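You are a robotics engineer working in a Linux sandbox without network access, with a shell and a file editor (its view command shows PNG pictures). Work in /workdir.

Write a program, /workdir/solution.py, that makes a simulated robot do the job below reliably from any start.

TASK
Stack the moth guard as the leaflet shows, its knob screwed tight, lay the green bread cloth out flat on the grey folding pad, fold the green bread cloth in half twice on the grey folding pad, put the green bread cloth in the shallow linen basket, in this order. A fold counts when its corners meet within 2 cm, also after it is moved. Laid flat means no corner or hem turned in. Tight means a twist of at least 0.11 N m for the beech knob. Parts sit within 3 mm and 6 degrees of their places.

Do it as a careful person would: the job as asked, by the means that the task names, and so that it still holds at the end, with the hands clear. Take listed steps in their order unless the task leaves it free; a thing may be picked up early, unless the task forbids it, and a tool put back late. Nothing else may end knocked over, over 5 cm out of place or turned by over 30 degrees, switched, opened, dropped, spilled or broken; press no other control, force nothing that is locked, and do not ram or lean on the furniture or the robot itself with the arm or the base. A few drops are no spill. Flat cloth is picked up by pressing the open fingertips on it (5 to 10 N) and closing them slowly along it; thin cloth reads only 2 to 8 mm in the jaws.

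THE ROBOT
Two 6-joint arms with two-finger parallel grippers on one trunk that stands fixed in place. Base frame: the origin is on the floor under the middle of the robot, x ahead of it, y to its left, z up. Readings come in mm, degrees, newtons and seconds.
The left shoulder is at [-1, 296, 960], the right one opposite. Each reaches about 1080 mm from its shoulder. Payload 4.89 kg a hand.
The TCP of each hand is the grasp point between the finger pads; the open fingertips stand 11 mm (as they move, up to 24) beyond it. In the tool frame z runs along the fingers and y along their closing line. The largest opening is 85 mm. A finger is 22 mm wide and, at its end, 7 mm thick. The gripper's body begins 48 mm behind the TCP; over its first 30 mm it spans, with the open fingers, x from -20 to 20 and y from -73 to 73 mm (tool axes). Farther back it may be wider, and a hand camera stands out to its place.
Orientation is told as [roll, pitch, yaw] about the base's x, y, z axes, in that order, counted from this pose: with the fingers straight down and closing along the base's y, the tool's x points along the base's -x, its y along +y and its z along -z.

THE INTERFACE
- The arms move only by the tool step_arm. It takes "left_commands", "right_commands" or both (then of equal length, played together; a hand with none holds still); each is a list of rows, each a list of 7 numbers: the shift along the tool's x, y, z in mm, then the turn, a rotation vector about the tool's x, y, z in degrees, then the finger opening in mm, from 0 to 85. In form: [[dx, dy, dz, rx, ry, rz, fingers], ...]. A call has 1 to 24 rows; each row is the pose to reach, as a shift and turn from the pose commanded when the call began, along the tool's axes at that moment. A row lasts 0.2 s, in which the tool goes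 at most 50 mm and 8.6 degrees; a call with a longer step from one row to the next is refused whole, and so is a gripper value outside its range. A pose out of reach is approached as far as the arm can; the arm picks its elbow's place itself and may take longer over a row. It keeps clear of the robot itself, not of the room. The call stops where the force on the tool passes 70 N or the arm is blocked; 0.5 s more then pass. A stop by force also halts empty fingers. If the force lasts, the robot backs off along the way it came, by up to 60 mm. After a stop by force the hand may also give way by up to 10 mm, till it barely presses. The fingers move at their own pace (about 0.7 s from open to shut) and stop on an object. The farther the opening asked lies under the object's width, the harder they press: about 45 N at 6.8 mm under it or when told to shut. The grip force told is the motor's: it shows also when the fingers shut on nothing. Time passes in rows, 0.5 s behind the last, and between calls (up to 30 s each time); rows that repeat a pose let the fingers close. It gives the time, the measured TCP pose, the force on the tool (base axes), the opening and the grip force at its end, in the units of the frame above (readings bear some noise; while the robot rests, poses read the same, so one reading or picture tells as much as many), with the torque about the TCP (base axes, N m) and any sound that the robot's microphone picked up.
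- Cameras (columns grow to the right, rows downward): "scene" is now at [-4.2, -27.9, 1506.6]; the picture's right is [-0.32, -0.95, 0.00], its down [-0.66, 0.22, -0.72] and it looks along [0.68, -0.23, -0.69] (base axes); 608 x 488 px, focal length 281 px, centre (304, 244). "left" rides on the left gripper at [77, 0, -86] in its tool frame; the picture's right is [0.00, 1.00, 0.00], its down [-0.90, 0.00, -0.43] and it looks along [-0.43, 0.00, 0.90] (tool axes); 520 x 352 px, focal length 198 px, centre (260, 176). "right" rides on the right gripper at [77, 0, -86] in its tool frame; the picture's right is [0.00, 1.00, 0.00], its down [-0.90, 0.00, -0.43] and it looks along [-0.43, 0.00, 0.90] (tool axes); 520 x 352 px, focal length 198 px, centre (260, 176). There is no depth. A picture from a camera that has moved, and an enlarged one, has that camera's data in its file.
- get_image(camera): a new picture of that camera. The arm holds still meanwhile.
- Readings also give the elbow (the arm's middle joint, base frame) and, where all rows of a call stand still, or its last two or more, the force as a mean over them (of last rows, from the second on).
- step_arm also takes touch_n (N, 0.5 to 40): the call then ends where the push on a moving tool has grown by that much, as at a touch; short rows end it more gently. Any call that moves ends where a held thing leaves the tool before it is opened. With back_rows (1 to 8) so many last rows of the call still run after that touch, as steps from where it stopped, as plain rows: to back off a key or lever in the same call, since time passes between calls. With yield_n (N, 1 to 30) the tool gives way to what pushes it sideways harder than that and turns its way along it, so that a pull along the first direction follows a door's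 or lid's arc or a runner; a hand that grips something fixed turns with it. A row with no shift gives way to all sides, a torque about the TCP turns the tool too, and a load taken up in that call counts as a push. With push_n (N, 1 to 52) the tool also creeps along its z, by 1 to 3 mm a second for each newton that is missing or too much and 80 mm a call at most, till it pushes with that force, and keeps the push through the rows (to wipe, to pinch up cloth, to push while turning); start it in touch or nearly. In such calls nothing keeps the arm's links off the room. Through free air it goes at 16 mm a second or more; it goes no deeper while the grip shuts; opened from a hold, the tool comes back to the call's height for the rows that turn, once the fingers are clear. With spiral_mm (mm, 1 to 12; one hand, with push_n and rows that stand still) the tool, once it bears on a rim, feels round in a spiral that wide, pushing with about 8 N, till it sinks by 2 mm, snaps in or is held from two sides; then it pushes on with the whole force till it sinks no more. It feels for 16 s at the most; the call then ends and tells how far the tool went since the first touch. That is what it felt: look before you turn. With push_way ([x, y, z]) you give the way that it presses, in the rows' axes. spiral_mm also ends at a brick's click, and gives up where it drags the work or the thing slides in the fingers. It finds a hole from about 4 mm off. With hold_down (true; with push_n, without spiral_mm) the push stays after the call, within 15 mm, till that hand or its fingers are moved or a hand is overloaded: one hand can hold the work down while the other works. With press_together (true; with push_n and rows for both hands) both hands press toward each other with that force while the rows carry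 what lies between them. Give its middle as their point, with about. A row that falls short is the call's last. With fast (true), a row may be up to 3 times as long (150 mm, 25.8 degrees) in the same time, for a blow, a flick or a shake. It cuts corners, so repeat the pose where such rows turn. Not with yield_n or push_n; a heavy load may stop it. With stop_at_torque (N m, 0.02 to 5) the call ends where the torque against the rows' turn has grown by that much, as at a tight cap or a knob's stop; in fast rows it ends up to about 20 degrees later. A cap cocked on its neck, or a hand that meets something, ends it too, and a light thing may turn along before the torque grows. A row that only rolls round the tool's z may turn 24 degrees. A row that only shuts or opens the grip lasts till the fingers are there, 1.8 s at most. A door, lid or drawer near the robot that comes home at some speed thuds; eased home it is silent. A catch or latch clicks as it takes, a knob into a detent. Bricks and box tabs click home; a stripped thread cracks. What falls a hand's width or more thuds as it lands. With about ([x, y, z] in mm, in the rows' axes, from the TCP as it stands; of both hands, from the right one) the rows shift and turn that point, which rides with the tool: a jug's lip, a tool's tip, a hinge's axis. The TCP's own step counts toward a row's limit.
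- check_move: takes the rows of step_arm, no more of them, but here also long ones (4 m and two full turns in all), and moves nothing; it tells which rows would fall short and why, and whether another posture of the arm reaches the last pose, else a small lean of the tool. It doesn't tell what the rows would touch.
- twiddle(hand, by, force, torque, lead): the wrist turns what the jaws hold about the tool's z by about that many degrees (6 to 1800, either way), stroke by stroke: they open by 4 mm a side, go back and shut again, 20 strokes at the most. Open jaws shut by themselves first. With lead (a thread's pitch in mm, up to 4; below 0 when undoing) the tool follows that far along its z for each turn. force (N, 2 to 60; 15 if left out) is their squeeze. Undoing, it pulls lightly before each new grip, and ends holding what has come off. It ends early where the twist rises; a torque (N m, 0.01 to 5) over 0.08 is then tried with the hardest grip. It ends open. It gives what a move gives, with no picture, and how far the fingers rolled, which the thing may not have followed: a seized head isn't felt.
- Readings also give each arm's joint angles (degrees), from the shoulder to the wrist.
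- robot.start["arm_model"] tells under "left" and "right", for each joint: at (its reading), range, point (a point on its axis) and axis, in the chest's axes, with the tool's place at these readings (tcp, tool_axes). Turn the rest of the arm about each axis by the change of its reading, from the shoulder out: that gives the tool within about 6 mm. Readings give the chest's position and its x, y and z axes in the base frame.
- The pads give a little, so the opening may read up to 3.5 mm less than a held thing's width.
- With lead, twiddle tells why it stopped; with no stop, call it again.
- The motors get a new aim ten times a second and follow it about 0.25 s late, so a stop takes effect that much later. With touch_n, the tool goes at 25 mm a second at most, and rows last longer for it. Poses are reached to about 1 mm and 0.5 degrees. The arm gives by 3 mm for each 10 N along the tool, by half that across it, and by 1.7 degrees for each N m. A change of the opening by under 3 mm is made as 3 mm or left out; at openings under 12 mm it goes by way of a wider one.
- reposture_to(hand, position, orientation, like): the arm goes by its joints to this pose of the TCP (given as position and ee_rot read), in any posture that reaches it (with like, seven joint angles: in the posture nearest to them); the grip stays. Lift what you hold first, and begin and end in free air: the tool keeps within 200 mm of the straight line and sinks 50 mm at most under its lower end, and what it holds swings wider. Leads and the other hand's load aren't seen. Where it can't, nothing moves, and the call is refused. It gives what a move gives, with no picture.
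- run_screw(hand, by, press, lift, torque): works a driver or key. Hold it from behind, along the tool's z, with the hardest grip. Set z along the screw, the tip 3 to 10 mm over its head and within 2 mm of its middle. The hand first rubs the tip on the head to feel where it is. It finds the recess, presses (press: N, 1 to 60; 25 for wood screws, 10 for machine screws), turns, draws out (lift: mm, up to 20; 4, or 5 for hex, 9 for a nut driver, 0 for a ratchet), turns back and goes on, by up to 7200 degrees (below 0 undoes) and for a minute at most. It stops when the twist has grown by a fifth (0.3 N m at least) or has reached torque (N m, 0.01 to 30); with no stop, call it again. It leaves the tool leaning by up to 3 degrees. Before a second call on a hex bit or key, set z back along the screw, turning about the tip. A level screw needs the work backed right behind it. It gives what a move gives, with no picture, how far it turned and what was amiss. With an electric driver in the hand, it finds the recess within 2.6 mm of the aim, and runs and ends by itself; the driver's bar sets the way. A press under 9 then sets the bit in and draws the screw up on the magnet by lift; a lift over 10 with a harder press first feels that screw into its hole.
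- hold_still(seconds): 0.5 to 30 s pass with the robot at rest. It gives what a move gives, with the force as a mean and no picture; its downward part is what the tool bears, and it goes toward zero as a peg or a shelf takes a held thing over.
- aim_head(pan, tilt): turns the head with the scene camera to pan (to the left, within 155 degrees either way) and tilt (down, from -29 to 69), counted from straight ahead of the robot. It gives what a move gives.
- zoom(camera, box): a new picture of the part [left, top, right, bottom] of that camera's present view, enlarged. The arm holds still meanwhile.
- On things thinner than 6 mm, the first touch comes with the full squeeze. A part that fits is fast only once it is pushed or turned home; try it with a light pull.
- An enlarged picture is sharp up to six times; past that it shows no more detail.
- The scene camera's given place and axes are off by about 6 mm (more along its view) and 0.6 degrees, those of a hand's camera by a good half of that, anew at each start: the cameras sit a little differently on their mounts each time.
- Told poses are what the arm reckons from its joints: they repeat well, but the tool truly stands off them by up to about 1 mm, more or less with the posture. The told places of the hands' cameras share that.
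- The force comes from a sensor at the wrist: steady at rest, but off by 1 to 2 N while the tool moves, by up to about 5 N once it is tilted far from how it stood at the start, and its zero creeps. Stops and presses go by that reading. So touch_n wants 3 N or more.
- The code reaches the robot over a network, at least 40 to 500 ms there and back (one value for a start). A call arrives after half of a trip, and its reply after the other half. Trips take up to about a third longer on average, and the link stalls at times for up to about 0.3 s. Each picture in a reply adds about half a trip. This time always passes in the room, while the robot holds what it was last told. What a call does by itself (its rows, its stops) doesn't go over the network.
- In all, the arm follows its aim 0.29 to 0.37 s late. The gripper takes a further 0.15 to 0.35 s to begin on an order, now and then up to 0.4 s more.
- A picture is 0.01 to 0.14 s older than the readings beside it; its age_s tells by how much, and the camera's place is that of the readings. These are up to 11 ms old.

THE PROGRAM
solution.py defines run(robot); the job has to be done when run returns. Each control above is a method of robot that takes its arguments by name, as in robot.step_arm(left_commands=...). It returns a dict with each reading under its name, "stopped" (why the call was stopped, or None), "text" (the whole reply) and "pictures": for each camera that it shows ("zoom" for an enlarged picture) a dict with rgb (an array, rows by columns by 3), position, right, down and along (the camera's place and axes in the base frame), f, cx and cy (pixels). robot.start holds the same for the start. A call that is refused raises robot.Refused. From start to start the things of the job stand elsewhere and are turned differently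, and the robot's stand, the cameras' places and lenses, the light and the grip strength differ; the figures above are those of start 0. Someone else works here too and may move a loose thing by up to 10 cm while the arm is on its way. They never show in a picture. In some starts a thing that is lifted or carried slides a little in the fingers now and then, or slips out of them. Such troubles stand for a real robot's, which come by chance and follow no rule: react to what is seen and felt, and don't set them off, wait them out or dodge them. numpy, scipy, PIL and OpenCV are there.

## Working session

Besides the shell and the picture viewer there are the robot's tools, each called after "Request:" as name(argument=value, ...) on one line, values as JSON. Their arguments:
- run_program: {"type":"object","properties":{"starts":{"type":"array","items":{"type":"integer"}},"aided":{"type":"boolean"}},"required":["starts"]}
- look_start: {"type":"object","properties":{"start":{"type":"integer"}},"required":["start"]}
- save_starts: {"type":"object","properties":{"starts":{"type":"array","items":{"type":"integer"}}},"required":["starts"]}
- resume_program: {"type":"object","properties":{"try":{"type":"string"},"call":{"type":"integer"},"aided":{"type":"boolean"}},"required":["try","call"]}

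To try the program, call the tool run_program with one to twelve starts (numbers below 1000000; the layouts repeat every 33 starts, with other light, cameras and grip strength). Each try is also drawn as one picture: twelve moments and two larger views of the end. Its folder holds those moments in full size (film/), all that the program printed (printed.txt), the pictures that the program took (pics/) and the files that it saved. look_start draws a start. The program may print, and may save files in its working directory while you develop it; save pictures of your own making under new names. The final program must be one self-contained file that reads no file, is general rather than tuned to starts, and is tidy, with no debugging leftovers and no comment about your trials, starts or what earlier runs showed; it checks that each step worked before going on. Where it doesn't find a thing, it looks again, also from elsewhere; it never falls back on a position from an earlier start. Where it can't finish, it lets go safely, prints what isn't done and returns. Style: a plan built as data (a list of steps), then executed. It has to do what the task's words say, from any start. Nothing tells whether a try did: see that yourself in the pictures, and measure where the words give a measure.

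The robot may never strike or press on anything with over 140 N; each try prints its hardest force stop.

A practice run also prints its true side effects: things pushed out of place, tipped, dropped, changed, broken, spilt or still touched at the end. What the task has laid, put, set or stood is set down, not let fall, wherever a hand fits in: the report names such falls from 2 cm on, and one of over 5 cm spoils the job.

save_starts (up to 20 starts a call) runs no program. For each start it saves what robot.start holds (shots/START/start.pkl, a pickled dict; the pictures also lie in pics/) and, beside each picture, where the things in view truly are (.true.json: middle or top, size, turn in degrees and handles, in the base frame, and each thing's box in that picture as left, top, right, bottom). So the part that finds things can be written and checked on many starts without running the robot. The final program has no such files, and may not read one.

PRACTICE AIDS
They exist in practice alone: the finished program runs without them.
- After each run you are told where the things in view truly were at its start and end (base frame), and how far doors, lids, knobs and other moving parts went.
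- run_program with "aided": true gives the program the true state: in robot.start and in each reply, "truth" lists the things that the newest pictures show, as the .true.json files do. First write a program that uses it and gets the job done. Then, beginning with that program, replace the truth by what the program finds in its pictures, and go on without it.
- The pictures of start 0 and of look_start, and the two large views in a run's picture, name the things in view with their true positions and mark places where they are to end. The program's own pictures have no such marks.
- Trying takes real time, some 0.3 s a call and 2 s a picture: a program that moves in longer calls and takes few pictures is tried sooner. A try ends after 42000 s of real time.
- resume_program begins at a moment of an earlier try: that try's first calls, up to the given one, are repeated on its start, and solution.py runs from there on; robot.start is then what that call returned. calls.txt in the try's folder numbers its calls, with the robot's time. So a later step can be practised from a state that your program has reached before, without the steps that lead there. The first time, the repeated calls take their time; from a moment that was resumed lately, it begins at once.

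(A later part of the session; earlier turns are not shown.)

```bash
cd /workdir && cat src/b_room.py src/e_guard.py
```

```text
# ---------------------------------------------------------------- the table and what stands on it

class Room:
    """The table, pad and basket; what a hand must keep clear of is listed as upright posts (x, y, top, radius)."""

    def __init__(self, body):
        self.body = body
        self.z = np.mean([body.pose(h)[0][2] for h in HANDS]) - 320
        self.pad = self.basket = None
        self.posts = {}

    def clearance(self, hand, p, axes, opening, ignore=()):
        """The gap in mm between a hand at a pose and the nearest thing."""
        balls = self.body.reach[hand].balls(np.asarray(p, float), axes, opening)
        gap = (balls[:, 2] - balls[:, 3])[balls[:, 3] > 15].min() - self.z
        posts = [post for name, group in self.posts.items() if name not in ignore for post in group]
        if posts:
            posts = np.array(posts, float)
            beside = np.linalg.norm(balls[:, None, :2] - posts[:, :2], axis=-1) - posts[:, 3]
            above = balls[:, 2:3] - posts[:, 2]
            apart = np.where((beside > 0) & (above > 0), np.hypot(beside, above), np.maximum(beside, above))
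            gap = min(gap, (apart - balls[:, 3:]).min())
        return float(gap)

    def ease(self, hand, poses, opening, ignore=()):
        """The least of spare reach and clearance over some poses; below zero they will not do."""
        return min(min(self.body.reach[hand].margin(p, axes), self.clearance(hand, p, axes, opening, ignore))
                   for p, axes in poses)

    def twist(self, hand, pose):
        """How far the wrist has to roll to get to a pose."""
        solve = self.body.reach[hand].solve
        return abs(solve(*pose)[1][6] - solve(*self.body.aim[hand])[1][6])

    def over(self, hand, p, axes, opening=None, height=225):
        """Waypoints up to a height above the table, across and down to a pose."""
        here, facing = self.body.aim[hand]
        stops = []
        for place, turned, wide in ((here, facing, None), (p, axes, opening)):
            if place[2] < self.z + height - 10:
                stops.append((self.body.reach[hand].nearest(at_height(place, self.z + height), turned), turned, wide))
        return self.body.route(hand, stops + [(p, axes, opening)])

    def hop(self, hand, p, axes, opening=None, height=225, **options):
        return self.body.travel({hand: self.over(hand, p, axes, opening, height)}, **options)

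    def park(self, *hands):
        """Takes hands out of the way, each in front of its own shoulder."""
        ways = {}
        for hand in hands:
            reach = self.body.reach[hand]
            place = at_height(reach.base + [380, -60 * reach.side, 0], self.z + 330)
            if norm(self.body.aim[hand][0] - place) > 40:
                ways[hand] = self.over(hand, place, tool_axes(0), 85)
        if ways:
            self.body.travel(ways)

    def view(self, hand, point, distance, radius=None, leans=(-6, 4, -16, 14, -26, 24, -38, 36), yaws=range(-180, 180, 30)):
        """A picture of a point from as nearly above as the hand gets."""
        poses = []
        for lean in leans:
            for yaw in yaws:
                axes = tool_axes(yaw, lean)
                camera = self.body.camera(hand, (np.zeros(3), axes))[0]
                pose = point - distance * (axes @ unit([-0.115, 0, 1])) - camera, axes
                cost = abs(lean + 6) + 0.08 * self.twist(hand, pose) - 10 * min(0, self.ease(hand, [pose], 85) - 8)
                poses.append((cost, pose))
        self.hop(hand, *min(poses, key=lambda option: option[0])[1], 85)
        return self.body.look(hand, point, radius) if radius else self.body.look(hand)

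    def sweep(self, point, height=450):
        """Two enlarged pictures from one place of the right hand's camera that together show the whole pad."""
        body, pictures = self.body, []
        stances = [tool_axes(self.pad.yaw, lean) for lean in (-8, 12)]
        stances = [(body.camera("right", (np.zeros(3), axes))[0], axes) for axes in stances]
        eye = point - 95 * self.pad.x + height * UP
        for camera, axes in 2 * stances:
            eye = body.reach["right"].nearest(eye - camera, axes, 8) + camera
        for (camera, axes), ahead in zip(stances, (-135, 100)):
            self.hop("right", eye - camera, axes, 85)
            pictures.append(body.look("right", point + ahead * self.pad.x, 195))
        return pictures

    def green_heaps(self, picture, near, half):
        """The middles of green patches on the table, the largest first."""
        plan = Plan(picture, at_height(near, self.z + 30), half, 4.0)
        green = tint(plan.rgb, "green")
        mask = plan.seen & (green - ndimage.median_filter(green[::8, ::8], 15).repeat(8, 0).repeat(8, 1)
                            [:len(green), :len(green)] > 0.14)
        labels, count = ndimage.label(opened(closed(mask, 3), 4))
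        patches = sorted((plan.xy[labels == k + 1] for k in range(count)), key=len, reverse=True)
        return [patch for patch in patches if len(patch) > 250]

    def calibrate(self):
        """Finds where the hand cameras sit, from their own fingers seen against several backgrounds."""
        body = self.body
        self.park(*HANDS)
        views = {h: [body.first[h]] for h in HANDS}
        body.camera_offset = {h: np.zeros(3) for h in HANDS}
        for yaw in (110, 55, -50, 0):
            body.travel({h: [(None, tool_axes(yaw * body.reach[h].side), 85)] for h in HANDS})
            for hand in HANDS:
                views[hand].append((body.look(hand), body.pose(hand), body.width(hand)))
        body.camera_offset = {h: camera_offset(views[h]) for h in HANDS}

    def survey(self):
        """Finds the table's height, the pad under the cloth and the basket."""
        self.park(*HANDS)
        heaps = self.green_heaps(self.body.look("scene"), np.array([520.0, 0, 0]), 680)
        ahead = [np.array([760.0, y, self.z]) for y in (-300, -80, -520)]
        for near in [at_height(heap.mean(0), self.z) for heap in heaps[:2]] + ahead:
            pictures = [self.view("right", near + [-70, y, 0], 500, leans=(0, 10, 20, 30), yaws=(0,)) for y in (0, -240)]
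            z = table_height(pictures, near, self.z + np.arange(-130, 130, 4.0))
            pad = Square(pictures[0], at_height(near, z), 190, (390, 490), "slate")
            heaps = self.green_heaps(pictures[0], pad.centre, 300)
            if pad.score > 0.2 and heaps:
                break
        else:
            raise Miss("the pad with the cloth is not in sight")
        self.posts["cloth"] = [(*xy, z + 85, 16) for xy in heaps[0][::24]]
        self.z = z
        self.z = self.touch(pad)
        pad = self.pad = Square(pictures[0], at_height(pad.centre, self.z), 40, (390, 490), "slate")
        self.posts["leaflet"] = [(*pad.at(pad.half + back, y)[:2], self.z + top, 30) for y in range(-304, 305, 38)
                                 for back, top in ((-50, 60), (-25, 130), (0, 200), (30, 280))]
        self.basket = Frame(pad.at(0, -pad.half - 160, BASKET_HEIGHT), pad.yaw)
        if not self.see_basket(pictures[1]):
            self.find_basket()
        self.park("right")

    def see_basket(self, picture):
        """Notes where the basket is, if a picture shows it."""
        basket = Square(picture, self.basket.centre, 190, (220, 315), "brown")
        if basket.score < 0.38:
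            return False
        self.basket = basket
        edge = np.linspace(-1, 1, 17) * basket.half
        self.posts["basket"] = [(*basket.at(*xy)[:2], self.z + BASKET_HEIGHT + 5, 9) for along in edge
                                for side in edge[[0, -1]] for xy in ((along, side), (side, along))]
        return True

    def find_basket(self):
        for shift in ((0, 0), (-80, 60), (80, -60), (-60, -120)):
            if self.see_basket(self.view("right", self.basket.at(*shift), 400)):
                return
        raise Miss("the basket is not in sight")

    def touch(self, pad):
        """The pad's height, felt on a bare spot."""
        axes = tool_axes(0)
        spots = [pad.at(x, y, finger_length(0)) for x in (-180, -120, -50) for y in range(-120, 121, 40)]
        spot = max(spots, key=lambda p: self.ease("right", [(p, axes)], 0))
        self.hop("right", spot + 24 * UP, axes, 0)
        if not self.body.go("right", spot - 48 * UP, touch_n=3, pace=2)["stopped"]:
            raise Miss("the pad is not where it was seen")
        return self.body.pose("right")[0][2] - finger_length(0)


# ---------------------------------------------------------------- the moth guard

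Kind = namedtuple("Kind", "name colour radius height")
FOOT = Kind("foot", "dark", 32.4, 14.7)
RING = Kind("cedar ring", "red", 24.1, 13.1)
CAPSULE = Kind("lavender capsule", "purple", 20.1, 21.0)
KNOB = Kind("beech knob", None, 14.2, 23.5)
Part = namedtuple("Part", "kind centre score")


class Guard:
    """Builds the moth guard with the left hand. The kinds give proportions; the scale is measured."""

    LEAN = 50
    BOARD = 9.0
    PITCH = 1.0
    TWIST = 0.18

    def __init__(self, room, order):
        self.room, self.body = room, room.body
        self.length = FOOT.height + sum(kind.height for kind in order) + 0.4 * KNOB.height
        self.scale = None
        self.rod = self.base = self.top = None
        self.stacked, self.loose, self.spots = [], [], []
        self.capped = False

    @property
    def tip(self):
        return self.base + self.scale * self.length

    def circles(self, picture, kind, near, within, cell, slack=0.08):
        scales = (0.88, 1.24) if self.scale is None else (self.scale * (1 - slack), self.scale * (1 + slack))
        return round_things(picture, near, within, cell, [kind.radius * s for s in scales], kind.colour)

    def scan(self, shift=(0, 0)):
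        """Looks over the table beside the pad for the rod and the loose parts."""
        room = self.room
        middle = room.pad.at(shift[0] - 40, room.pad.half + 125 + shift[1], self.BOARD + 11)
        picture = room.view("left", middle, 420, 235)
        if self.scale is None:
            sizes = [radius / kind.radius for kind in (RING, CAPSULE)
                     for score, _, radius in self.circles(picture, kind, middle, 240, 1.0) if score > 0.55]
            if not sizes:
                raise Miss("the parts of the moth guard are not in sight")
            self.scale = float(np.median(sizes))
            self.base = room.z + self.BOARD
            self.top = self.base + self.scale * FOOT.height
        if shift == (0, 0) or self.rod is None:
            self.find_stack(picture, middle)
        self.loose = []
        for kind in (RING, CAPSULE, KNOB):
            for score, centre, _ in self.circles(picture, kind, middle, 290, 1.4):
                taken = any(norm(centre - other.centre) < self.scale * other.kind.radius + 12 for other in self.loose)
                behind = room.pad.local(centre)[0] > room.pad.half - 40 and room.pad.local(centre)[1] < 330
                if score > (0.36 if kind is KNOB else 0.45) and not (taken or behind or self.on_stack(picture, centre)):
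                    self.loose.append(Part(kind, centre, score))
        self.list_posts()

    def find_stack(self, picture, middle):
        """The rod stands where the foot and the topmost part are seen one above the other."""
        seen = self.circles(picture, FOOT, at_height(middle, self.base + 11), 250, 1.4)
        if self.stacked:
            seen += self.circles(picture, self.stacked[-1], at_height(middle, self.top - 3), 250, 1.4, 0.04)
            seen += [(0.3, self.rod, 0)]
        totals = [sum(score for score, other, _ in seen if norm((other - centre)[:2]) < 9) for _, centre, _ in seen]
        if max(totals, default=0) < 0.5:
            raise Miss("the foot of the moth guard is not in sight")
        self.rod = at_height(seen[np.argmax(totals)][1], 0)

    def on_stack(self, picture, centre):
        sight = (centre - picture.position) / (centre - picture.position)[2]
        return any(norm((centre + (z - centre[2]) * sight - self.rod)[:2]) < 31 * self.scale
                   for z in np.linspace(self.base, self.top, 12))

    def list_posts(self, without=None):
        self.room.posts["guard"] = [(*self.rod[:2], self.base + FOOT.height * self.scale, FOOT.radius * self.scale),
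                                    (*self.rod[:2], self.top, RING.radius * self.scale), (*self.rod[:2], self.tip, 5)]
        self.room.posts["parts"] = [
            (*part.centre[:2], self.room.z + self.BOARD + part.kind.height * self.scale, part.kind.radius * self.scale)
            for part in self.loose if part.score > 0.45 and (without is None or norm((part.centre - without)[:2]) > 20)]

    def search(self, kind):
        """Yields places where a loose part of a kind seems to lie, looking farther round as needed."""
        for shift in ((0, 0), (-40, -300), (60, 40), (-60, 200), (-40, -480)):
            self.scan(shift)
            found = [part for part in self.loose if part.kind is kind]
            if kind is not KNOB:
                middle = np.mean([part.centre for part in self.loose if part.score > 0.45] + [self.rod], 0)
                found.sort(key=lambda part: norm((part.centre - middle)[:2]) if not self.stacked else part.centre[0])
                found.sort(key=lambda part: part.score < 0.58)
            yield from (part.centre for part in found[:3])

    def grip_pose(self, kind, bottom, yaw, lean, rise):
        """The pose at which the lowest corners of the pads are beside a part's axis, so far above its bottom."""
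        axes = tool_axes(yaw, lean)
        corner = np.array([11 * np.sign(lean), 0, finger_length(2 * kind.radius * self.scale)])
        inset = 11 * np.clip(1 - abs(lean) / 45, 0, 1) * np.sign(lean) * heading(yaw)
        return bottom + rise * UP - axes @ corner - inset, axes

    def easiest(self, kind, bottoms, options, ignore=()):
        """Of some (yaw, lean), the one that reaches a part at all the given places best."""
        def merit(option):
            poses = [self.grip_pose(kind, bottom, *option, 2) for bottom in bottoms]
            above = [(at_height(p, self.room.z + 225), axes) for p, axes in poses]
            ease = self.room.ease("left", poses + above, 2 * kind.radius * self.scale + 14, ignore)
            return min(ease, 7) - self.room.twist("left", poses[0]) / 120 - abs(option[1]) / 40 + random.random()
        return max(options, key=merit)

    def close_look(self, kind, centre):
        """The middle of a part's underside, and the way uphill if it lies across the board's edge."""
        height, radius = kind.height * self.scale, kind.radius * self.scale
        near = at_height(centre, self.room.z + self.BOARD + (0.6 * height if kind is KNOB else height - 2))
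        picture = self.body.look("left", near, radius + 26)
        found = self.circles(picture, kind, near, 20, 0.5, 0.11)
        if not found or found[0][0] < (0.3 if kind is KNOB else 0.45):
            return None, None
        plan = Plan(picture, at_height(found[0][1], self.room.z + self.BOARD), radius + 20)
        offsets = plan.xy - found[0][1][:2]
        apart = np.linalg.norm(offsets, axis=-1)
        band = plan.seen & (apart > radius + 8) & (apart < radius + 20)
        for other in self.room.posts["parts"] + self.room.posts["guard"][:1]:
            band &= np.linalg.norm(plan.xy - other[:2], axis=-1) > other[3] + 12
        yellow = blurred(tint(plan.rgb, "yellow"), 1.5)
        pale, deep = np.percentile(yellow[band], (15, 90))
        board = band & (yellow > (pale + deep) / 2)
        tilted = deep - pale > 0.13 and board.sum() < 0.58 * band.sum()
        return at_height(found[0][1], plan.z), bearing(offsets[board].mean(0)) if tilted else None

    def grasp(self, kind, bottom, yaw, lean, rise, feel=True):
        """Lowers the open fingers round a part, feeling for what it lies on, and shuts them; gives that height."""
        body, width = self.body, 2 * kind.radius * self.scale
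        p, axes = self.grip_pose(kind, bottom, yaw, lean, 0)
        body.go("left", p + (kind.height * self.scale + 12) * UP, axes, width + 14)
        if feel:
            body.travel({"left": [(p + 5 * UP, None, None)] + [(p - z * UP, None, None) for z in range(-3, 18, 2)]},
                        touch_n=3)
            spread = (finger_length(width) - finger_length(width + 14)) * math.cos(math.radians(lean))
            felt = body.pose("left")[0][2] - p[2] + spread
            if felt > 4.5:
                raise Miss(f"a finger came down on something beside the {kind.name}")
            p, bottom = p + felt * UP, bottom + felt * UP
        if body.go("left", p + rise * UP, axes, touch_n=None if feel else 4)["stopped"]:
            raise Miss(f"a finger came down on the {kind.name}")
        body.go("left", opening=0)
        if not 0.72 * width < body.width("left") < width + 5:
            raise Miss(f"the {kind.name} is not in the jaws")
        return bottom

    def free_spot(self, near):
        """A level, free spot that the hand reaches with its fingers straight down."""
        spots = self.spots + [self.room.pad.at(x, y) for x in (-175, -120, -60, 0) for y in (175, 120, 60, 0)]
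        return max(spots, key=lambda s: min(25, self.room.ease(
            "left", [(s + z * UP, tool_axes(yaw)) for yaw in (-30, 60) for z in (24, 225)], 85)) - norm(s - near) / 100)

    def shift(self, kind, bottom, yaws):
        """Puts a part down on a free spot."""
        room, body, spot = self.room, self.body, self.free_spot(bottom)
        yaw, lean = self.easiest(kind, [bottom, spot], [(y, a) for y in yaws for a in (0, 15, -15, 28, -30, -45)])
        rise = 0.3 * kind.height * self.scale - 2
        p, axes = self.grip_pose(kind, bottom, yaw, lean, rise)
        room.hop("left", p + 50 * UP, axes)
        self.grasp(kind, bottom, yaw, lean, rise, feel=False)
        p = self.grip_pose(kind, spot, yaw, lean, rise)[0]
        room.hop("left", p + 22 * UP, axes)
        body.go("left", p - 8 * UP, touch_n=3, pace=2)
        body.go("left", opening=body.width("left") + 16)
        return spot

    def fetch(self, kind):
        """Brings the hand over a loose part that lies level; gives its place and the hand's yaw and lean."""
        leaning = [(yaw, -self.LEAN) for yaw in range(50, 250, 5)]
        for centre in self.search(kind):
            self.list_posts(without=centre)
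            bottom = at_height(centre, self.room.z + self.BOARD)
            for moved in (False, True):
                yaw, lean = self.easiest(kind, [bottom], leaning)
                self.room.hop("left", *self.grip_pose(kind, bottom, yaw, lean, 60), 85)
                bottom, uphill = self.close_look(kind, bottom)
                if bottom is None:
                    break
                if uphill is None or moved:
                    return bottom, yaw, lean
                bottom = self.shift(kind, bottom, [uphill + turned for turned in (-12, 0, 12, 168, 180, 192)])
            if kind is not KNOB:
                break
        raise Miss(f"no loose {kind.name} is where it was looked for")

    def sight_rod(self, poses):
        """Measures the rod's place from some poses of the hand."""
        pictures = []
        for p, axes in poses:
            self.room.hop("left", self.body.reach["left"].nearest(p, axes), axes, height=0 if pictures else 225)
            pictures.append(self.body.look("left", at_height(self.rod, self.tip - 10), 32))
        if self.capped:
            face = at_height(self.rod, self.top + 0.8 * KNOB.height * self.scale)
            seen = [circle[1] for picture in pictures for circle in self.circles(picture, KNOB, face, 14, 0.4)[:1]]
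            if len(seen) < 2:
                raise Miss("the knob is not where it was")
            self.rod = at_height(np.mean(seen, 0), 0)
            return
        heights = max(self.top + 2, self.tip - 45), max(self.top + 7, self.tip - 5)
        rod, plainness = upright_rod(pictures, self.rod, heights, 3.0 * self.scale)
        if plainness < 0.12:
            raise Miss("the rod is not where it was")
        self.rod = rod

    def thread(self, kind):
        """Takes a ring or capsule and carries it down the rod to its seat."""
        room, body = self.room, self.body
        bottom, yaw, lean = self.fetch(kind)
        rise = 0.5 * kind.height * self.scale - 5
        bottom = self.grasp(kind, bottom, yaw, lean, rise)
        self.spots.append(bottom)
        if not self.stacked:
            self.scale = (body.width("left") + 1.6) / (2 * kind.radius)
        height = kind.height * self.scale
        yaw, _ = self.easiest(kind, [at_height(self.rod, self.top)], [(y, lean) for y in range(50, 250, 5)], ["guard"])
        p, axes = self.grip_pose(kind, at_height(self.rod, self.tip + 14), yaw, lean, rise)
        self.sight_rod([(p + 50 * heading(yaw) + side * heading(yaw + 90), axes) for side in (38, -38)])
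        for _ in range(3):
            p = self.grip_pose(kind, at_height(self.rod, self.tip), yaw, lean, rise)[0]
            face = at_height(self.rod, self.tip + height - 1.5) + body.pose("left")[0] - p
            found = self.circles(body.look("left", face, 36), kind, face, 14, 0.4)
            if not found or found[0][0] < 0.3:
                raise Miss(f"the {kind.name} has turned in the jaws")
            p = p + face - found[0][1]
            body.travel({"left": [(p + 14 * UP, axes, None), (p + 7 * UP, None, None)]})
            depth = self.tip - self.top
            downs = [*np.arange(-5, 8, 2.0), *np.linspace(9, depth - 6, 5), *np.arange(depth - 4, depth + 13, 2.0)]
            body.travel({"left": [(p - down * UP, None, None) for down in downs]}, touch_n=4)
            if p[2] - body.pose("left")[0][2] > 10:
                break
            body.go("left", p + 14 * UP)
            self.sight_rod([(p + 14 * UP + 50 * heading(yaw) + side * heading(yaw + 90), axes) for side in (30, -45)])
        else:
            raise Miss(f"the {kind.name} does not go onto the rod")
        if p[2] - body.pose("left")[0][2] < depth - 5:
            body.go("left", p - (depth + 10) * UP, touch_n=12, yield_n=2, pace=6)
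        seat = self.tip - p[2] + body.pose("left")[0][2]
        if abs(seat - self.top) > 6:
            raise Miss(f"the {kind.name} has not come to rest on the stack")
        body.go("left", opening=2 * RING.radius * self.scale + 16)
        self.stacked.append(kind)
        self.top = seat + height
        self.list_posts()
        body.go("left", body.aim["left"][0] + 22 * UP + 25 * heading(yaw))

    def hold_foot(self):
        """The right hand takes hold of the foot, so that it does not turn along with the knob."""
        room, body = self.room, self.body

        def pose(yaw, back=0):
            p, axes = self.grip_pose(FOOT, at_height(self.rod, self.base) - 6 * heading(yaw), yaw, 49, 2.5)
            return p + back * (UP - heading(yaw)), axes
        yaw = max(range(-30, 91, 5), key=lambda y: min(
            15, room.ease("right", [pose(y), pose(y, 50)], 85, ["guard"])) - abs(y - 45) / 20)
        room.hop("right", *pose(yaw, 55), 85)
        if body.go("right", pose(yaw)[0], touch_n=4, pace=10)["stopped"]:
            if norm(body.pose("right")[0] - pose(yaw)[0]) > 6:
                raise Miss("the right hand met something on its way to the foot")
            body.go("right", pose(yaw)[0] + 3 * UP)
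        body.go("right", opening=0)
        if abs(body.width("right") - 2 * FOOT.radius * self.scale) > 9:
            raise Miss("the foot is not in the right hand's jaws")

    def roll(self, degrees, pitch=0.0, opening=None, **options):
        """Turns the left hand about its upright axis; with an opening, it lets go for the turn and shuts after it."""
        p, axes = self.body.aim["left"]
        angles = np.linspace(0, degrees, math.ceil(abs(degrees) / 23) + 1)
        rows = [(p + angle / 360 * pitch * UP, turn(UP, angle) @ axes, opening or 0) for angle in angles]
        return self.body.play({"left": rows + [(*rows[-1][:2], 0)] if opening else rows[1:]}, **options)

    def set_knob(self):
        """Centres the knob in the jaws by two grips across each other and sets it on the rod."""
        room, body = self.room, self.body
        bottom = self.fetch(KNOB)[0]
        rise, width = 0.25 * KNOB.height * self.scale, 2 * KNOB.radius * self.scale
        yaw = bearing(self.rod - body.reach["left"].base) + 75
        if room.ease("left", [(bottom + z * UP, tool_axes(y)) for y in (yaw, yaw + 90) for z in (24, 225)], 50) < 8:
            bottom = self.shift(KNOB, bottom, range(-180, 180, 15))
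        room.hop("left", *self.grip_pose(KNOB, bottom, yaw + 90, 0, 50))
        self.grasp(KNOB, bottom, yaw + 90, 0, rise)
        self.roll(-90, opening=width + 18)
        if abs(body.width("left") - width) > 3:
            raise Miss("the knob is not upright in the jaws")
        p = self.over_rod()
        body.go("left", p - 24 * UP)
        if not body.go("left", p - 42 * UP, touch_n=4, pace=1)["stopped"]:
            raise Miss("the knob has missed the rod")

    def over_rod(self):
        """With the foot held by the right hand, gives the left hand's place for a knob 40 mm above its seat."""
        yaw = bearing(self.rod - self.body.reach["left"].base) + 75
        p = self.grip_pose(KNOB, at_height(self.rod, self.top + 40), yaw, 0, 0.25 * KNOB.height * self.scale)[0]
        self.sight_rod([(p, tool_axes(yaw + turned)) for turned in (80, 0)])
        self.hold_foot()
        self.sight_rod([(p, tool_axes(yaw + turned)) for turned in (0, 80)])
        return at_height(self.rod, p[2])

    def screw_knob(self):
        """Runs the knob down the thread, tightens it and feels that it sits on the stack."""
        body, width = self.body, 2 * KNOB.radius * self.scale
        if self.capped:
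            self.scan()
            body.go("left", self.over_rod() - 36 * UP)
            body.go("left", opening=0)
        else:
            self.set_knob()
        lowest = self.grip_pose(KNOB, at_height(self.rod, self.top), 0, 0, 3.5)[0][2]
        for _ in range(18):
            p = body.aim["left"][0]
            stroke = max(10, 165 + body.state["left_joint angles"][6])
            if self.roll(-stroke, self.PITCH * (p[2] > lowest), stop_at_torque=0.07)["stopped"]:
                reply = body.call("twiddle", hand="left", by=240, torque=self.TWIST, lead=self.PITCH)
                body.aim["left"], body.opening["left"] = body.pose("left"), body.width("left")
                if "torque asked" in (reply["stopped"] or ""):
                    break
                body.go("left", p, tool_axes(body.state["left_ee_rot"][2]))
            self.roll(165 - body.state["left_joint angles"][6], opening=width + 9)
            self.capped = abs(body.width("left") - width) < 3
            if not self.capped:
                raise Miss("the knob has come off the rod")
        else:
            raise Miss("the knob does not get tight")
        self.capped = True
        crown = at_height(self.rod, self.top + KNOB.height * self.scale + finger_length(0))
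        body.travel({"left": [(crown + 12 * UP, None, None), (None, None, 0)]})
        body.go("left", crown - 6 * UP, touch_n=3, pace=1.5)
        if abs(body.pose("left")[0][2] - crown[2]) > 4.5:
            raise Miss("the knob does not sit on the stack")
        self.top = self.tip + 0.6 * KNOB.height * self.scale
        self.loose = []
        self.list_posts()
        self.let_go()

    def let_go(self):
        """Sets down what the left hand holds, frees the foot and takes both hands away."""
        room, body = self.room, self.body
        p, axes = body.aim["left"]
        holding = body.opening["left"] == 0 and body.width("left") > 8
        if holding and self.capped:
            body.go("left", opening=body.width("left") + 16)
        body.go("left", body.reach["left"].nearest(at_height(p, max(p[2], room.z + 225)), axes))
        p, facing = body.aim["right"]
        if p[2] < room.z + 100:
            body.travel({"right": [(None, None, 85), (p + 12 * UP - 70 * facing[:, 2], None, None)]}, pace=14)
        room.park("right")
        if holding and not self.capped:
            spot = self.free_spot(body.aim["left"][0]) - 20 * axes[:, 2]
            room.hop("left", spot + 50 * UP, axes)
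            body.go("left", spot - 10 * UP, touch_n=3, pace=3)
            body.go("left", opening=min(85, body.width("left") + 16))
        room.park("left")
```

```bash
cd /workdir && cat src/f_cloth.py
```

```text
# ---------------------------------------------------------------- the cloth

class Cloth:
    """Handles the cloth. Hands are placed by their tips; a hand's yaw is the way in which the cloth leaves it."""

    TIP = 20.0
    OVERHANG = 18.0
    GAP = 3.5
    INSET = 14.0

    def __init__(self, room):
        self.room, self.body = room, room.body
        self.side = 358.0
        self.splay = {"left": 45, "right": 45}
        self.lean = {"left": 48, "right": 48}
        self.edge = None

    def tip(self, hand):
        p, axes = self.body.aim[hand]
        return p + self.TIP * axes[:, 2]

    def span(self):
        return norm(self.tip("left") - self.tip("right"))

    def holds(self, hand):
        return self.body.opening[hand] == 0 and self.body.width(hand) > 1.0

    def check_hold(self, *hands):
        if not all(map(self.holds, hands)):
            raise Miss("the cloth has slipped from the jaws")

    def stance(self, hand, tip, yaw, opening=30):
        """The least leaning pose that brings a hand's tip to a place, and how easy it is."""
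        radial, options = bearing(tip - self.body.reach[hand].base), []
        for lean in range(0, 73, 4):
            for aside in (0, 20, -20, 40) if lean else (0,):
                axes = tool_axes(yaw, lean, radial + aside)
                pose = tip - self.TIP * axes[:, 2], axes
                options.append((pose, self.room.ease(hand, [pose], opening)))
                if options[-1][1] > 6:
                    return options[-1]
        return max(options, key=lambda option: option[1])

    def carry(self, *stops, **options):
        """Moves through stops that map hands to (tip, yaw)."""
        ways = {hand: [(*self.stance(hand, *stop[hand])[0], None) for stop in stops] for hand in stops[0]}
        return self.body.travel(ways, **options)

    def abreast(self, middle, span, yaw):
        """A stop with both hands side by side, facing a bearing."""
        return {hand: (middle + side * span / 2 * heading(yaw + 90), yaw - side * self.splay[hand])
                for hand, side in SIDES.items()}

    def lip(self, hand, place, opening=0, yaw=None, lean=None):
        """The row that puts the lower fingertip at a place, with one finger above the other and the camera outward."""
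        yaw = self.edge.yaw if yaw is None else yaw
        axes = tool_axes(yaw - 90 * SIDES[hand], self.lean[hand] if lean is None else lean, yaw)
        return place + axes @ [0, SIDES[hand] * opening / 2, -finger_length(opening)], axes, opening

    def feel_edge(self):
        """Finds the table's near edge with both hands, and how far they can lean there."""
        room, body, pad, points = self.room, self.body, self.room.pad, []
        for hand, side in SIDES.items():
            def row(x, z):
                return self.lip(hand, pad.at(x, 140 * side, z), 60, pad.yaw, 42)
            for x in -pad.half - np.array([38, 70, 100]):
                room.hop(hand, *row(x, 12))
                if not body.go(hand, *row(x, -10), touch_n=4, pace=4)["stopped"]:
                    break
            if not body.go(hand, *row(x + 48, -10), touch_n=3, pace=2)["stopped"]:
                raise Miss("the table's edge is not beside the pad")
            points.append(at_height(pad.at(0, 140 * side) + body.pose(hand)[0] - row(0, 0)[0], room.z))
            body.go(hand, body.aim[hand][0] - 15 * pad.x)
        self.edge = Frame(np.mean(points, 0), bearing(points[0] - points[1]) - 90)
        room.park(*HANDS)
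        if abs(self.edge.yaw - pad.yaw) > 2.5:
            raise Miss("the table's edge does not run along the pad")
        for hand, side in SIDES.items():
            for self.lean[hand] in (48, 45, 42, 39, 36, 32):
                way = [self.lip(hand, self.edge.at(x, y * side, z), opening)
                       for y in (0, 90, 190) for x, z, opening in ((-44, 250, 0), (-44, 10, 0), (-38, -26, 70))]
                if body.reaches(hand, room.over(hand, *way[0]) + way):
                    break

    def overview(self):
        """The cloth's outline; it is looked for on the pad first and then to both sides."""
        room = self.room
        for y in (0, -330, 200):
            outline = Outline(room.sweep(room.pad.at(0, y)), room.pad.at(0, y, 2))
            if outline.area > 8000:
                return outline
        raise Miss("the cloth is not in sight")

    def hover(self, places, opening, shift=0.0):
        """Brings open fingertips over the cloth; places maps hands to (place, yaw)."""
        room, ways = self.room, {}
        for hand, (place, yaw) in places.items():
            options = [tool_axes(yaw, lean) for lean in sorted(range(-40, 41, 8), key=abs)]
            options = [(at_height(place, room.z) - axes @ [-11 * np.sign(axes[2, 0].round(3)), 0, finger_length(opening)],
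                        axes) for axes in options]
            p, axes = max(options, key=lambda o: min(4, room.ease(hand, [o, (o[0] + shift, o[1])], opening)))
            ways[hand] = room.over(hand, p + 24 * UP, axes, opening)
        self.body.travel(ways)

    def press(self, *hands):
        """Sets the hovering fingertips on the cloth."""
        for hand in hands:
            if not self.body.go(hand, self.body.aim[hand][0] - 40 * UP, touch_n=4, pace=4)["stopped"]:
                raise Miss("the fingers have missed the table")

    def glide(self, hands, pivot, *stops):
        """Slides and turns the cloth under the fingertips, so that a point of it passes stops (place, angle);
        then lifts them."""
        body, track = self.body, [(np.zeros(3), 0.0)]
        for place, angle in stops:
            shift, turned = track[-1]
            track += [(shift + min(1, 1.6 * t) * (at_height(place - pivot, 0) - shift), turned + t * (angle - turned))
                      for t in np.linspace(0, 1, 2 + int(abs(angle - turned) / 7.5))[1:]]
        ways = {h: [(pivot + shift + turn(UP, angle) @ (body.aim[h][0] - pivot), turn(UP, angle) @ body.aim[h][1], None)
                    for shift, angle in track[1:]] for h in hands}
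        body.travel(ways, pace=14, push_n=4, push_way=(-UP @ body.aim[hands[-1]][1]).tolist())
        with suppress(Slip):
            body.travel({h: [(body.aim[h][0] + 40 * UP, None, None)] for h in hands})

    def swivel(self, middle, angle, place, rest):
        """Turns the cloth about its middle at a place, and slides it on to where it is to rest."""
        self.hover({"right": (middle, self.edge.yaw - 90 * round(angle / 240))}, 85)
        self.press("right")
        self.glide(["right"], middle, (place, angle), (rest, angle))

    def sight_end(self, hands, left, right):
        """Where the cloth's two near corners lie. One that is hidden is taken to be as far off as the other."""
        pictures, yaw, errors = [self.body.look(h) for h in hands], bearing(left - right) - 90, []
        for picture, corner, side in ((pictures[0], left, 1), (pictures[-1], right, -1)):
            with suppress(Miss):
                errors.append(near_corner(picture, corner, yaw, side) - corner)
        return (left + errors[0], right + errors[-1]) if errors else (left, right)

    def offer(self, left, right, y, overhang=OVERHANG):
        """Slides the end between two corners out over the table's edge; gives the width of that end."""
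        end, width = Frame((left + right) / 2, bearing(left - right) - 90), norm(left - right)
        wide = width > 0.75 * self.side
        across = {h: side * (width / 2 - 52) for h, side in SIDES.items()} if wide else {"right": 0}
        self.hover({h: (end.at(58, a), end.yaw) for h, a in across.items()}, 60 if wide else 85)
        left, right = self.sight_end(across, left, right)
        self.press(*across)
        self.glide(list(across), (left + right) / 2, (self.edge.at(-overhang, y), self.edge.yaw + 90 - bearing(left - right)))
        return norm(left - right)

    def clamp(self, across, overhang=OVERHANG):
        """Scoops the overhang up with the lower fingers and shuts the jaws on it; across maps hands to places."""
        room, body, edge, gap = self.room, self.body, self.edge, self.GAP

        def rows(hand, way):
            return [self.lip(hand, edge.at(-x, across[hand], z), opening) for x, z, opening in way]
        under = [(overhang + 14, -22, 70), (overhang, -30, 70), (gap, -30, 70)]
        body.travel({h: room.over(h, *rows(h, [(overhang + 14, 25, 70)])[0], height=110) + rows(h, under) for h in across})
        rise = [(0, -22, 62), (4, -13, 52), (4, -6, 42), (0, 0, 32), (0, 2, 24), (0, 3, 16), (0, 3, 8)] + 3 * [(0, 3, 0)]
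        body.travel({h: rows(h, [(gap + out, z, opening) for out, z, opening in rise]) for h in across})
        self.check_hold(*across)
        self.splay = {h: 90 for h in HANDS}

    def release(self, *hands):
        body = self.body
        body.travel({h: [(None, None, 56), (body.aim[h][0] + 70 * UP - 30 * body.aim[h][1][:, 2], None, None)]
                     for h in hands}, pace=20)

    def let_go(self):
        """Puts the cloth down on the pad if a hand may hold it, and takes both hands away."""
        room, body, pad = self.room, self.body, self.room.pad
        shut = [h for h in HANDS if body.opening[h] == 0 and body.width(h) < 20]
        for hand in HANDS:
            if hand not in shut:
                if pad.local(self.tip(hand))[0] < 25 - pad.half and self.tip(hand)[2] < room.z + 50:
                    body.go(hand, body.aim[hand][0] - 35 * pad.x + 8 * UP)
                room.park(hand)
        if any(self.tip(h)[2] > room.z + 25 or pad.local(self.tip(h))[0] < -200 for h in shut):
            span = np.clip(self.span(), 160, 220) * (len(shut) - 1)
            body.travel({h: [(body.aim[h][0] + 150 * (self.tip(h)[2] < room.z + 150) * UP, None, None)] for h in shut})
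            stops = [self.abreast(pad.at(x, 20, z), span, pad.yaw) for x, z in ((-150, 500), (-70, 450), (-50, 300), (-70, 40))]
            self.carry(*({h: stop[h] for h in shut} for stop in stops), pace=30)
        if shut:
            self.release(*shut)
            room.park(*HANDS)


class Spreader(Cloth):
    """Lays the cloth out flat: it finds corners by letting it hang, and lays it down from two of them."""

    BLUNT = 8.5

    def __init__(self, room):
        super().__init__(room)
        self.relays = 0

    def grab_heap(self, outline):
        """The right hand takes the cloth wherever it is thickest."""
        room, body = self.room, self.body
        depth = ndimage.distance_transform_edt(outline.mask & (self.edge.local(outline.plan.xy)[..., 0] > 0))
        inner = outline.plan.xy[depth > 0.8 * depth.max()]
        grips = [self.stance("right", at_height(random.choice(inner), room.z + 5), random.uniform(-30, 60), 60)
                 for _ in range(8)]
        p, axes = max(grips, key=lambda grip: min(grip[1], 6) - grip[0][1][2, 2])[0]
        room.hop("right", p + 90 * UP, axes, 56)
        body.travel({"right": [(p + z * UP, None, None) for z in range(44, -16, -4)]}, touch_n=3)
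        body.go("right", opening=0, push_n=5)
        self.check_hold("right")
        body.go("right", body.reach["right"].nearest(p + 200 * UP, axes))

    def sight_lowest(self, taker, holder, yaw, level):
        """Looks at the hanging cloth from three sides, level with its lowest point; gives the cloth's points."""
        room, body = self.room, self.body
        aim = at_height(self.tip(holder), level)
        for _ in range(4):
            self.check_hold(holder)
            pictures = []
            for turned in (-28, 28, 0):
                room.hop(taker, aim + 58 * UP - 165 * heading(yaw + turned), tool_axes(yaw + turned, 66), 85, height=0)
                pictures.append(body.look(taker, aim, 125))
            points = hanging_cloth(pictures, self.tip(holder), room.z + 60)
            lowest = lowest_tip(points, self.tip(holder))[2] if len(points) > 300 else aim[2] + 110
            if lowest > self.tip(holder)[2] - 70:
                break
            if lowest < room.z + 170:
                self.carry({holder: (self.tip(holder) + (room.z + 220 - lowest) * UP, -45 * SIDES[holder])})
                lowest = room.z + 220
            elif -85 < lowest - aim[2] < 20:
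                return points
            aim[2] = lowest + 10
        raise Miss("the cloth does not hang from the hand")

    def take_lowest(self, taker, holder, height, length):
        """One hand lifts the cloth and the other takes its lowest point."""
        room, body = self.room, self.body
        place = room.pad.at(-110, 40, height)
        yaw, level = bearing(place - body.reach[taker].base) - 8 * SIDES[taker], place[2] - length
        self.carry({holder: (place, -45 * SIDES[holder])})
        for bite in (20, 26, 32):
            points = self.sight_lowest(taker, holder, yaw, level)
            tip = lowest_tip(points, self.tip(holder))
            level = tip[2]
            near = points[(np.abs(points[:, 2] - level - bite) < 5) & (np.linalg.norm(points - tip, axis=1) < 55)]
            goal = near.mean(0) if len(near) else tip + bite * UP
            axes = max((tool_axes(yaw + turned, lean) for turned in (0, 15, -15) for lean in (74, 62)), key=lambda a: min(
                6, room.ease(taker, [(goal - back * a[:, 2] - 40 * UP, a) for back in (4, 110)], 70)))
            grip = goal - 4 * axes[:, 2]
            nearer = body.reach[taker].nearest(grip, axes, 8) - grip
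            if norm(nearer) > 1:
                body.go(holder, body.aim[holder][0] + nearer, pace=12)
            below = grip + nearer - 40 * UP
            body.travel({taker: [(below - 100 * axes[:, 2], axes, 70), (below, None, None),
                                 (below + 40 * UP, None, None), (None, None, None), (None, None, 0)]}, pace=30)
            if self.holds(taker):
                self.splay[taker] = 70
                return
            body.travel({taker: [(None, None, 70), (below, None, None), (below - 100 * axes[:, 2], None, None)]})
        raise Miss("the lowest corner of the cloth eludes the jaws")

    def hand_over(self, holder):
        """Both hands come level and one lets go."""
        room, body = self.room, self.body
        self.carry(self.abreast(room.pad.at(-110, 40 + 50 * SIDES[holder], 560), min(self.span() - 15, 220), room.pad.yaw))
        body.go(holder, opening=85)
        room.park(holder)

    def stretch(self, start, yaw, length):
        """Lifts the cloth by both grips, ready to be laid from a place, and draws it taut between them."""
        middle = start - 0.45 * length * heading(yaw) + (length + 70) * UP
        span = min(self.span() - 25, 380)
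        self.carry(self.abreast(middle, span, wrap(yaw, 180)), pace=32)
        self.check_hold(*HANDS)
        self.carry(self.abreast(middle, min(span + 200, 1.45 * self.side), wrap(yaw, 180)), pace=4.5, touch_n=3)
        self.check_hold(*HANDS)

    def lay(self, start, yaw, length, way, slack=0):
        """Lowers the stretched cloth from a place and draws it a way along the pad, so that it trails toward a bearing.
        Near the table the right hand comes inward by some slack."""
        span, facing, stops = self.span() - 10, wrap(yaw, 180), []
        for x, z in [*(length * np.array([(-0.03, 1.14), (0, 1.05), (0.14, 0.94), (0.4, 0.68), (0.85, 0.14)])), (way, 10)]:
            inward = slack * (z < 100)
            middle = start - x * heading(yaw) + z * UP + inward / 2 * heading(facing + 90)
            stops.append(self.abreast(middle, span - inward, facing))
        self.carry(*stops, pace=30)
        self.check_hold(*HANDS)

    def corner_toward(self, outline, way):
        """The outline's corner that juts out farthest toward a bearing: its tip and the way inward."""
        tip = outline.rim[np.argmax(outline.rim @ heading(way)[:2])]
        for corner in outline.corners:
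            if norm(corner.tip - tip) < 25:
                return at_height(corner.tip, self.room.z), bearing(corner.inward)
        near = outline.plan.xy[outline.mask & (np.linalg.norm(outline.plan.xy - tip, axis=-1) < 45)]
        return at_height(tip, self.room.z), bearing(near.mean(0) - tip)

    def pinch(self, tip, inward):
        """The right hand takes a corner: one finger stands beside its hem, and the other pushes the cloth against it."""
        body = self.body
        for opening, inset, beyond in ((38, 15, 3), (50, 22, 3), (44, 48, 0), (50, 72, -8)):
            place = tip + inset * heading(inward + 45) + (opening / 2 - beyond) * heading(inward - 45)
            self.hover({"right": (place, inward + 45)}, opening)
            self.press("right")
            p, axes = body.aim["right"]
            with suppress(Slip):
                body.play({"right": [(p, axes, opening), (p, axes, 0)]}, push_n=8, push_way=(-UP @ axes).tolist())
                body.go("right", p + 12 * UP, pace=4)
                if body.width("right") > 1.4:
                    self.splay["right"] = 90
                    return
            body.go("right", p + 12 * UP, opening=30)
        raise Miss("a corner of the cloth eludes the jaws")

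    def regrip(self):
        """Gets two neighbouring corners into the hands, by way of a triangle laid down from two opposite ones."""
        for _ in range(3):
            for taker, holder in (HANDS[::-1], HANDS):
                self.hand_over(taker)
                self.take_lowest(taker, holder, 660, 400)
            if self.span() > self.side:
                break
        yaw = self.room.pad.yaw + 215
        track = self.room.pad.at(-30, 0) + 232 * heading(yaw), yaw, 0.7 * self.side
        self.stretch(*track)
        self.lay(*track, 240, slack=80)
        self.release("right")
        outline = self.overview()
        offsets = outline.rim - self.tip("left")[:2]
        apart = np.linalg.norm(offsets, axis=1)
        angles = np.degrees(np.arctan2(offsets[:, 1], offsets[:, 0]))
        self.pinch(*self.corner_toward(outline, angles[apart > 0.6 * apart.max()].min() - 35))
        self.splay["left"] = 0

    def spread(self):
        """Once the cloth hangs open, lays it down with its held hem over the table's edge, where that falls open."""
        pad, edge = self.room.pad, self.edge
        track = pad.at(70, -10), edge.yaw, self.side - 20
        for _ in range(5):
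            self.stretch(*track)
            tips = [self.tip(h) for h in HANDS]
            if sheet_cover(self.body.look("scene", np.mean(tips, 0) - 200 * UP, 300), *tips) > 0.3:
                self.lay(*track, edge.local(pad.centre)[0] + 144)
                return self.release("right")
            self.regrip()
        raise Miss("the cloth does not hang open")

    def draw_back(self, outline):
        """Draws the part that hangs over the table's edge up onto the pad. The left hand lets go once the right
        one has the cloth under its fingers."""
        body, edge, quad = self.body, self.edge, Quad(outline, self.edge.yaw)
        places = edge.local(outline.plan.xy)
        inner = places[ndimage.distance_transform_edt(outline.mask & (places[..., 0] > 0)) > 42]
        if not len(inner):
            raise Miss("too little of the cloth lies on the table")
        askew = wrap(bearing(quad.corners[3] - quad.corners[2]) - 90 - edge.yaw)
        hem, length = quad.corners[2:].mean(0), quad.sides[2]
        if abs(askew) > 35 or abs(length / self.side - 1) > 0.07:
            askew, hem, length = 0, edge.at(inner[:, 0].max() + 42, (inner[:, 1].min() + inner[:, 1].max()) / 2), self.side
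        goal = edge.at(max(length + 20, edge.local(hem)[0] + 14), -10)
        place = edge.at(*inner[np.argmin(np.linalg.norm(inner - edge.local(hem), axis=1))])
        self.hover({"right": (place, edge.yaw + askew)}, 70, at_height(goal - hem, 0))
        self.press("right")
        if body.opening["left"] == 0:
            touching = body.aim["right"][0]
            body.go("right", touching - 4 * UP)
            self.release("left")
            self.room.park("left")
            with suppress(Slip):
                body.go("right", touching)
        self.glide(["right"], hem, (goal, -askew))

    def smooth(self, tip, outward):
        """Wipes a corner that stands up outward and presses it down."""
        self.hover({"right": (tip - 44 * outward, wrap(bearing(outward), 180))}, 0, 38 * outward)
        self.press("right")
        p = self.body.pose("right")[0]
        self.body.travel({"right": [(p + x * outward + z * UP, None, None) for x, z in ((0, 3), (38, 3), (38, -3), (38, 24))]},
                         pace=7)

    def bluntness(self, outline):
        """How much of its most blunt corner is missing, if the cloth is spread out; otherwise infinity."""
        quad = Quad(outline, self.edge.yaw)
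        spread = (quad.sides.min() > 0.88 * self.side and np.ptp(quad.sides) < 24 and quad.skew < 18
                  and np.abs(quad.tips - quad.corners).max() < 24 and quad.ragged < 20 and min(quad.hems) > 0.8)
        return quad.blunt.max() if spread else math.inf

    def straight_hem(self, outline):
        """The corners of a hem that lies straight, and the least turn that brings such a hem to the near side."""
        hems = [(at_height(a.tip, self.room.z), at_height(b.tip, self.room.z), wrap(self.edge.yaw + 90 - bearing(a.tip - b.tip)))
                for a in outline.corners for b in outline.corners
                if abs(norm(a.tip - b.tip) / self.side - 1) < 0.06 and left_of(b.tip - a.tip) @ (outline.middle - a.tip) > 0]
        return min(hems, key=lambda hem: abs(hem[2]), default=None)

    def take_hem(self, outline):
        """Turns a straight hem to the near side and takes its corners; tells whether there is one."""
        edge = self.edge
        for _ in range(4):
            hem = outline.area > 0.62 * self.side ** 2 and self.straight_hem(outline)
            if not hem:
                break
            left, right, angle = hem
            if abs(angle) < 25:
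                half = self.offer(left, right, -15) / 2 - self.INSET
                self.clamp({h: side * half - 15 for h, side in SIDES.items()})
                self.body.travel({h: [(self.body.aim[h][0] + 90 * UP + 20 * edge.x, None, None)] for h in HANDS}, pace=24)
                return True
            middle = at_height(outline.middle, self.room.z)
            depth = norm((left + right) / 2 - middle)
            self.swivel(middle, np.clip(1.1 * angle, -110, 110), edge.at(165, 15), edge.at(depth + 35, -5))
            outline = self.overview()
        return False

    def flatten(self):
        """Spreads the cloth and smooths its corners until it lies flat."""
        edge = self.edge
        self.room.posts.pop("cloth", None)
        lays = draws = wipes = 0
        while True:
            outline = self.overview()
            overhangs = edge.local(outline.rim)[:, 0].min() < 2
            if self.body.opening["left"] == 0 or overhangs and draws < 2:
                draws += 1
                self.draw_back(outline)
                continue
            bluntness = math.inf if overhangs else self.bluntness(outline)
            if bluntness < (6, 7, self.BLUNT)[wipes]:
                self.relays = 0
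                return
            if bluntness < 20 and wipes < 2:
                wipes += 1
                quad = Quad(outline, edge.yaw)
                for tip in quad.tips[quad.blunt > 6]:
                    self.smooth(tip, unit(tip - quad.middle))
                continue
            if lays == 3:
                raise Miss("the cloth does not come to lie flat")
            self.relays += 1
            if self.relays > 3 or not self.take_hem(outline):
                self.relays = 0
                self.grab_heap(outline)
                self.take_lowest("left", "right", 520, 200)
                self.regrip()
            self.spread()
            lays, draws, wipes = lays + 1, 0, 0
```

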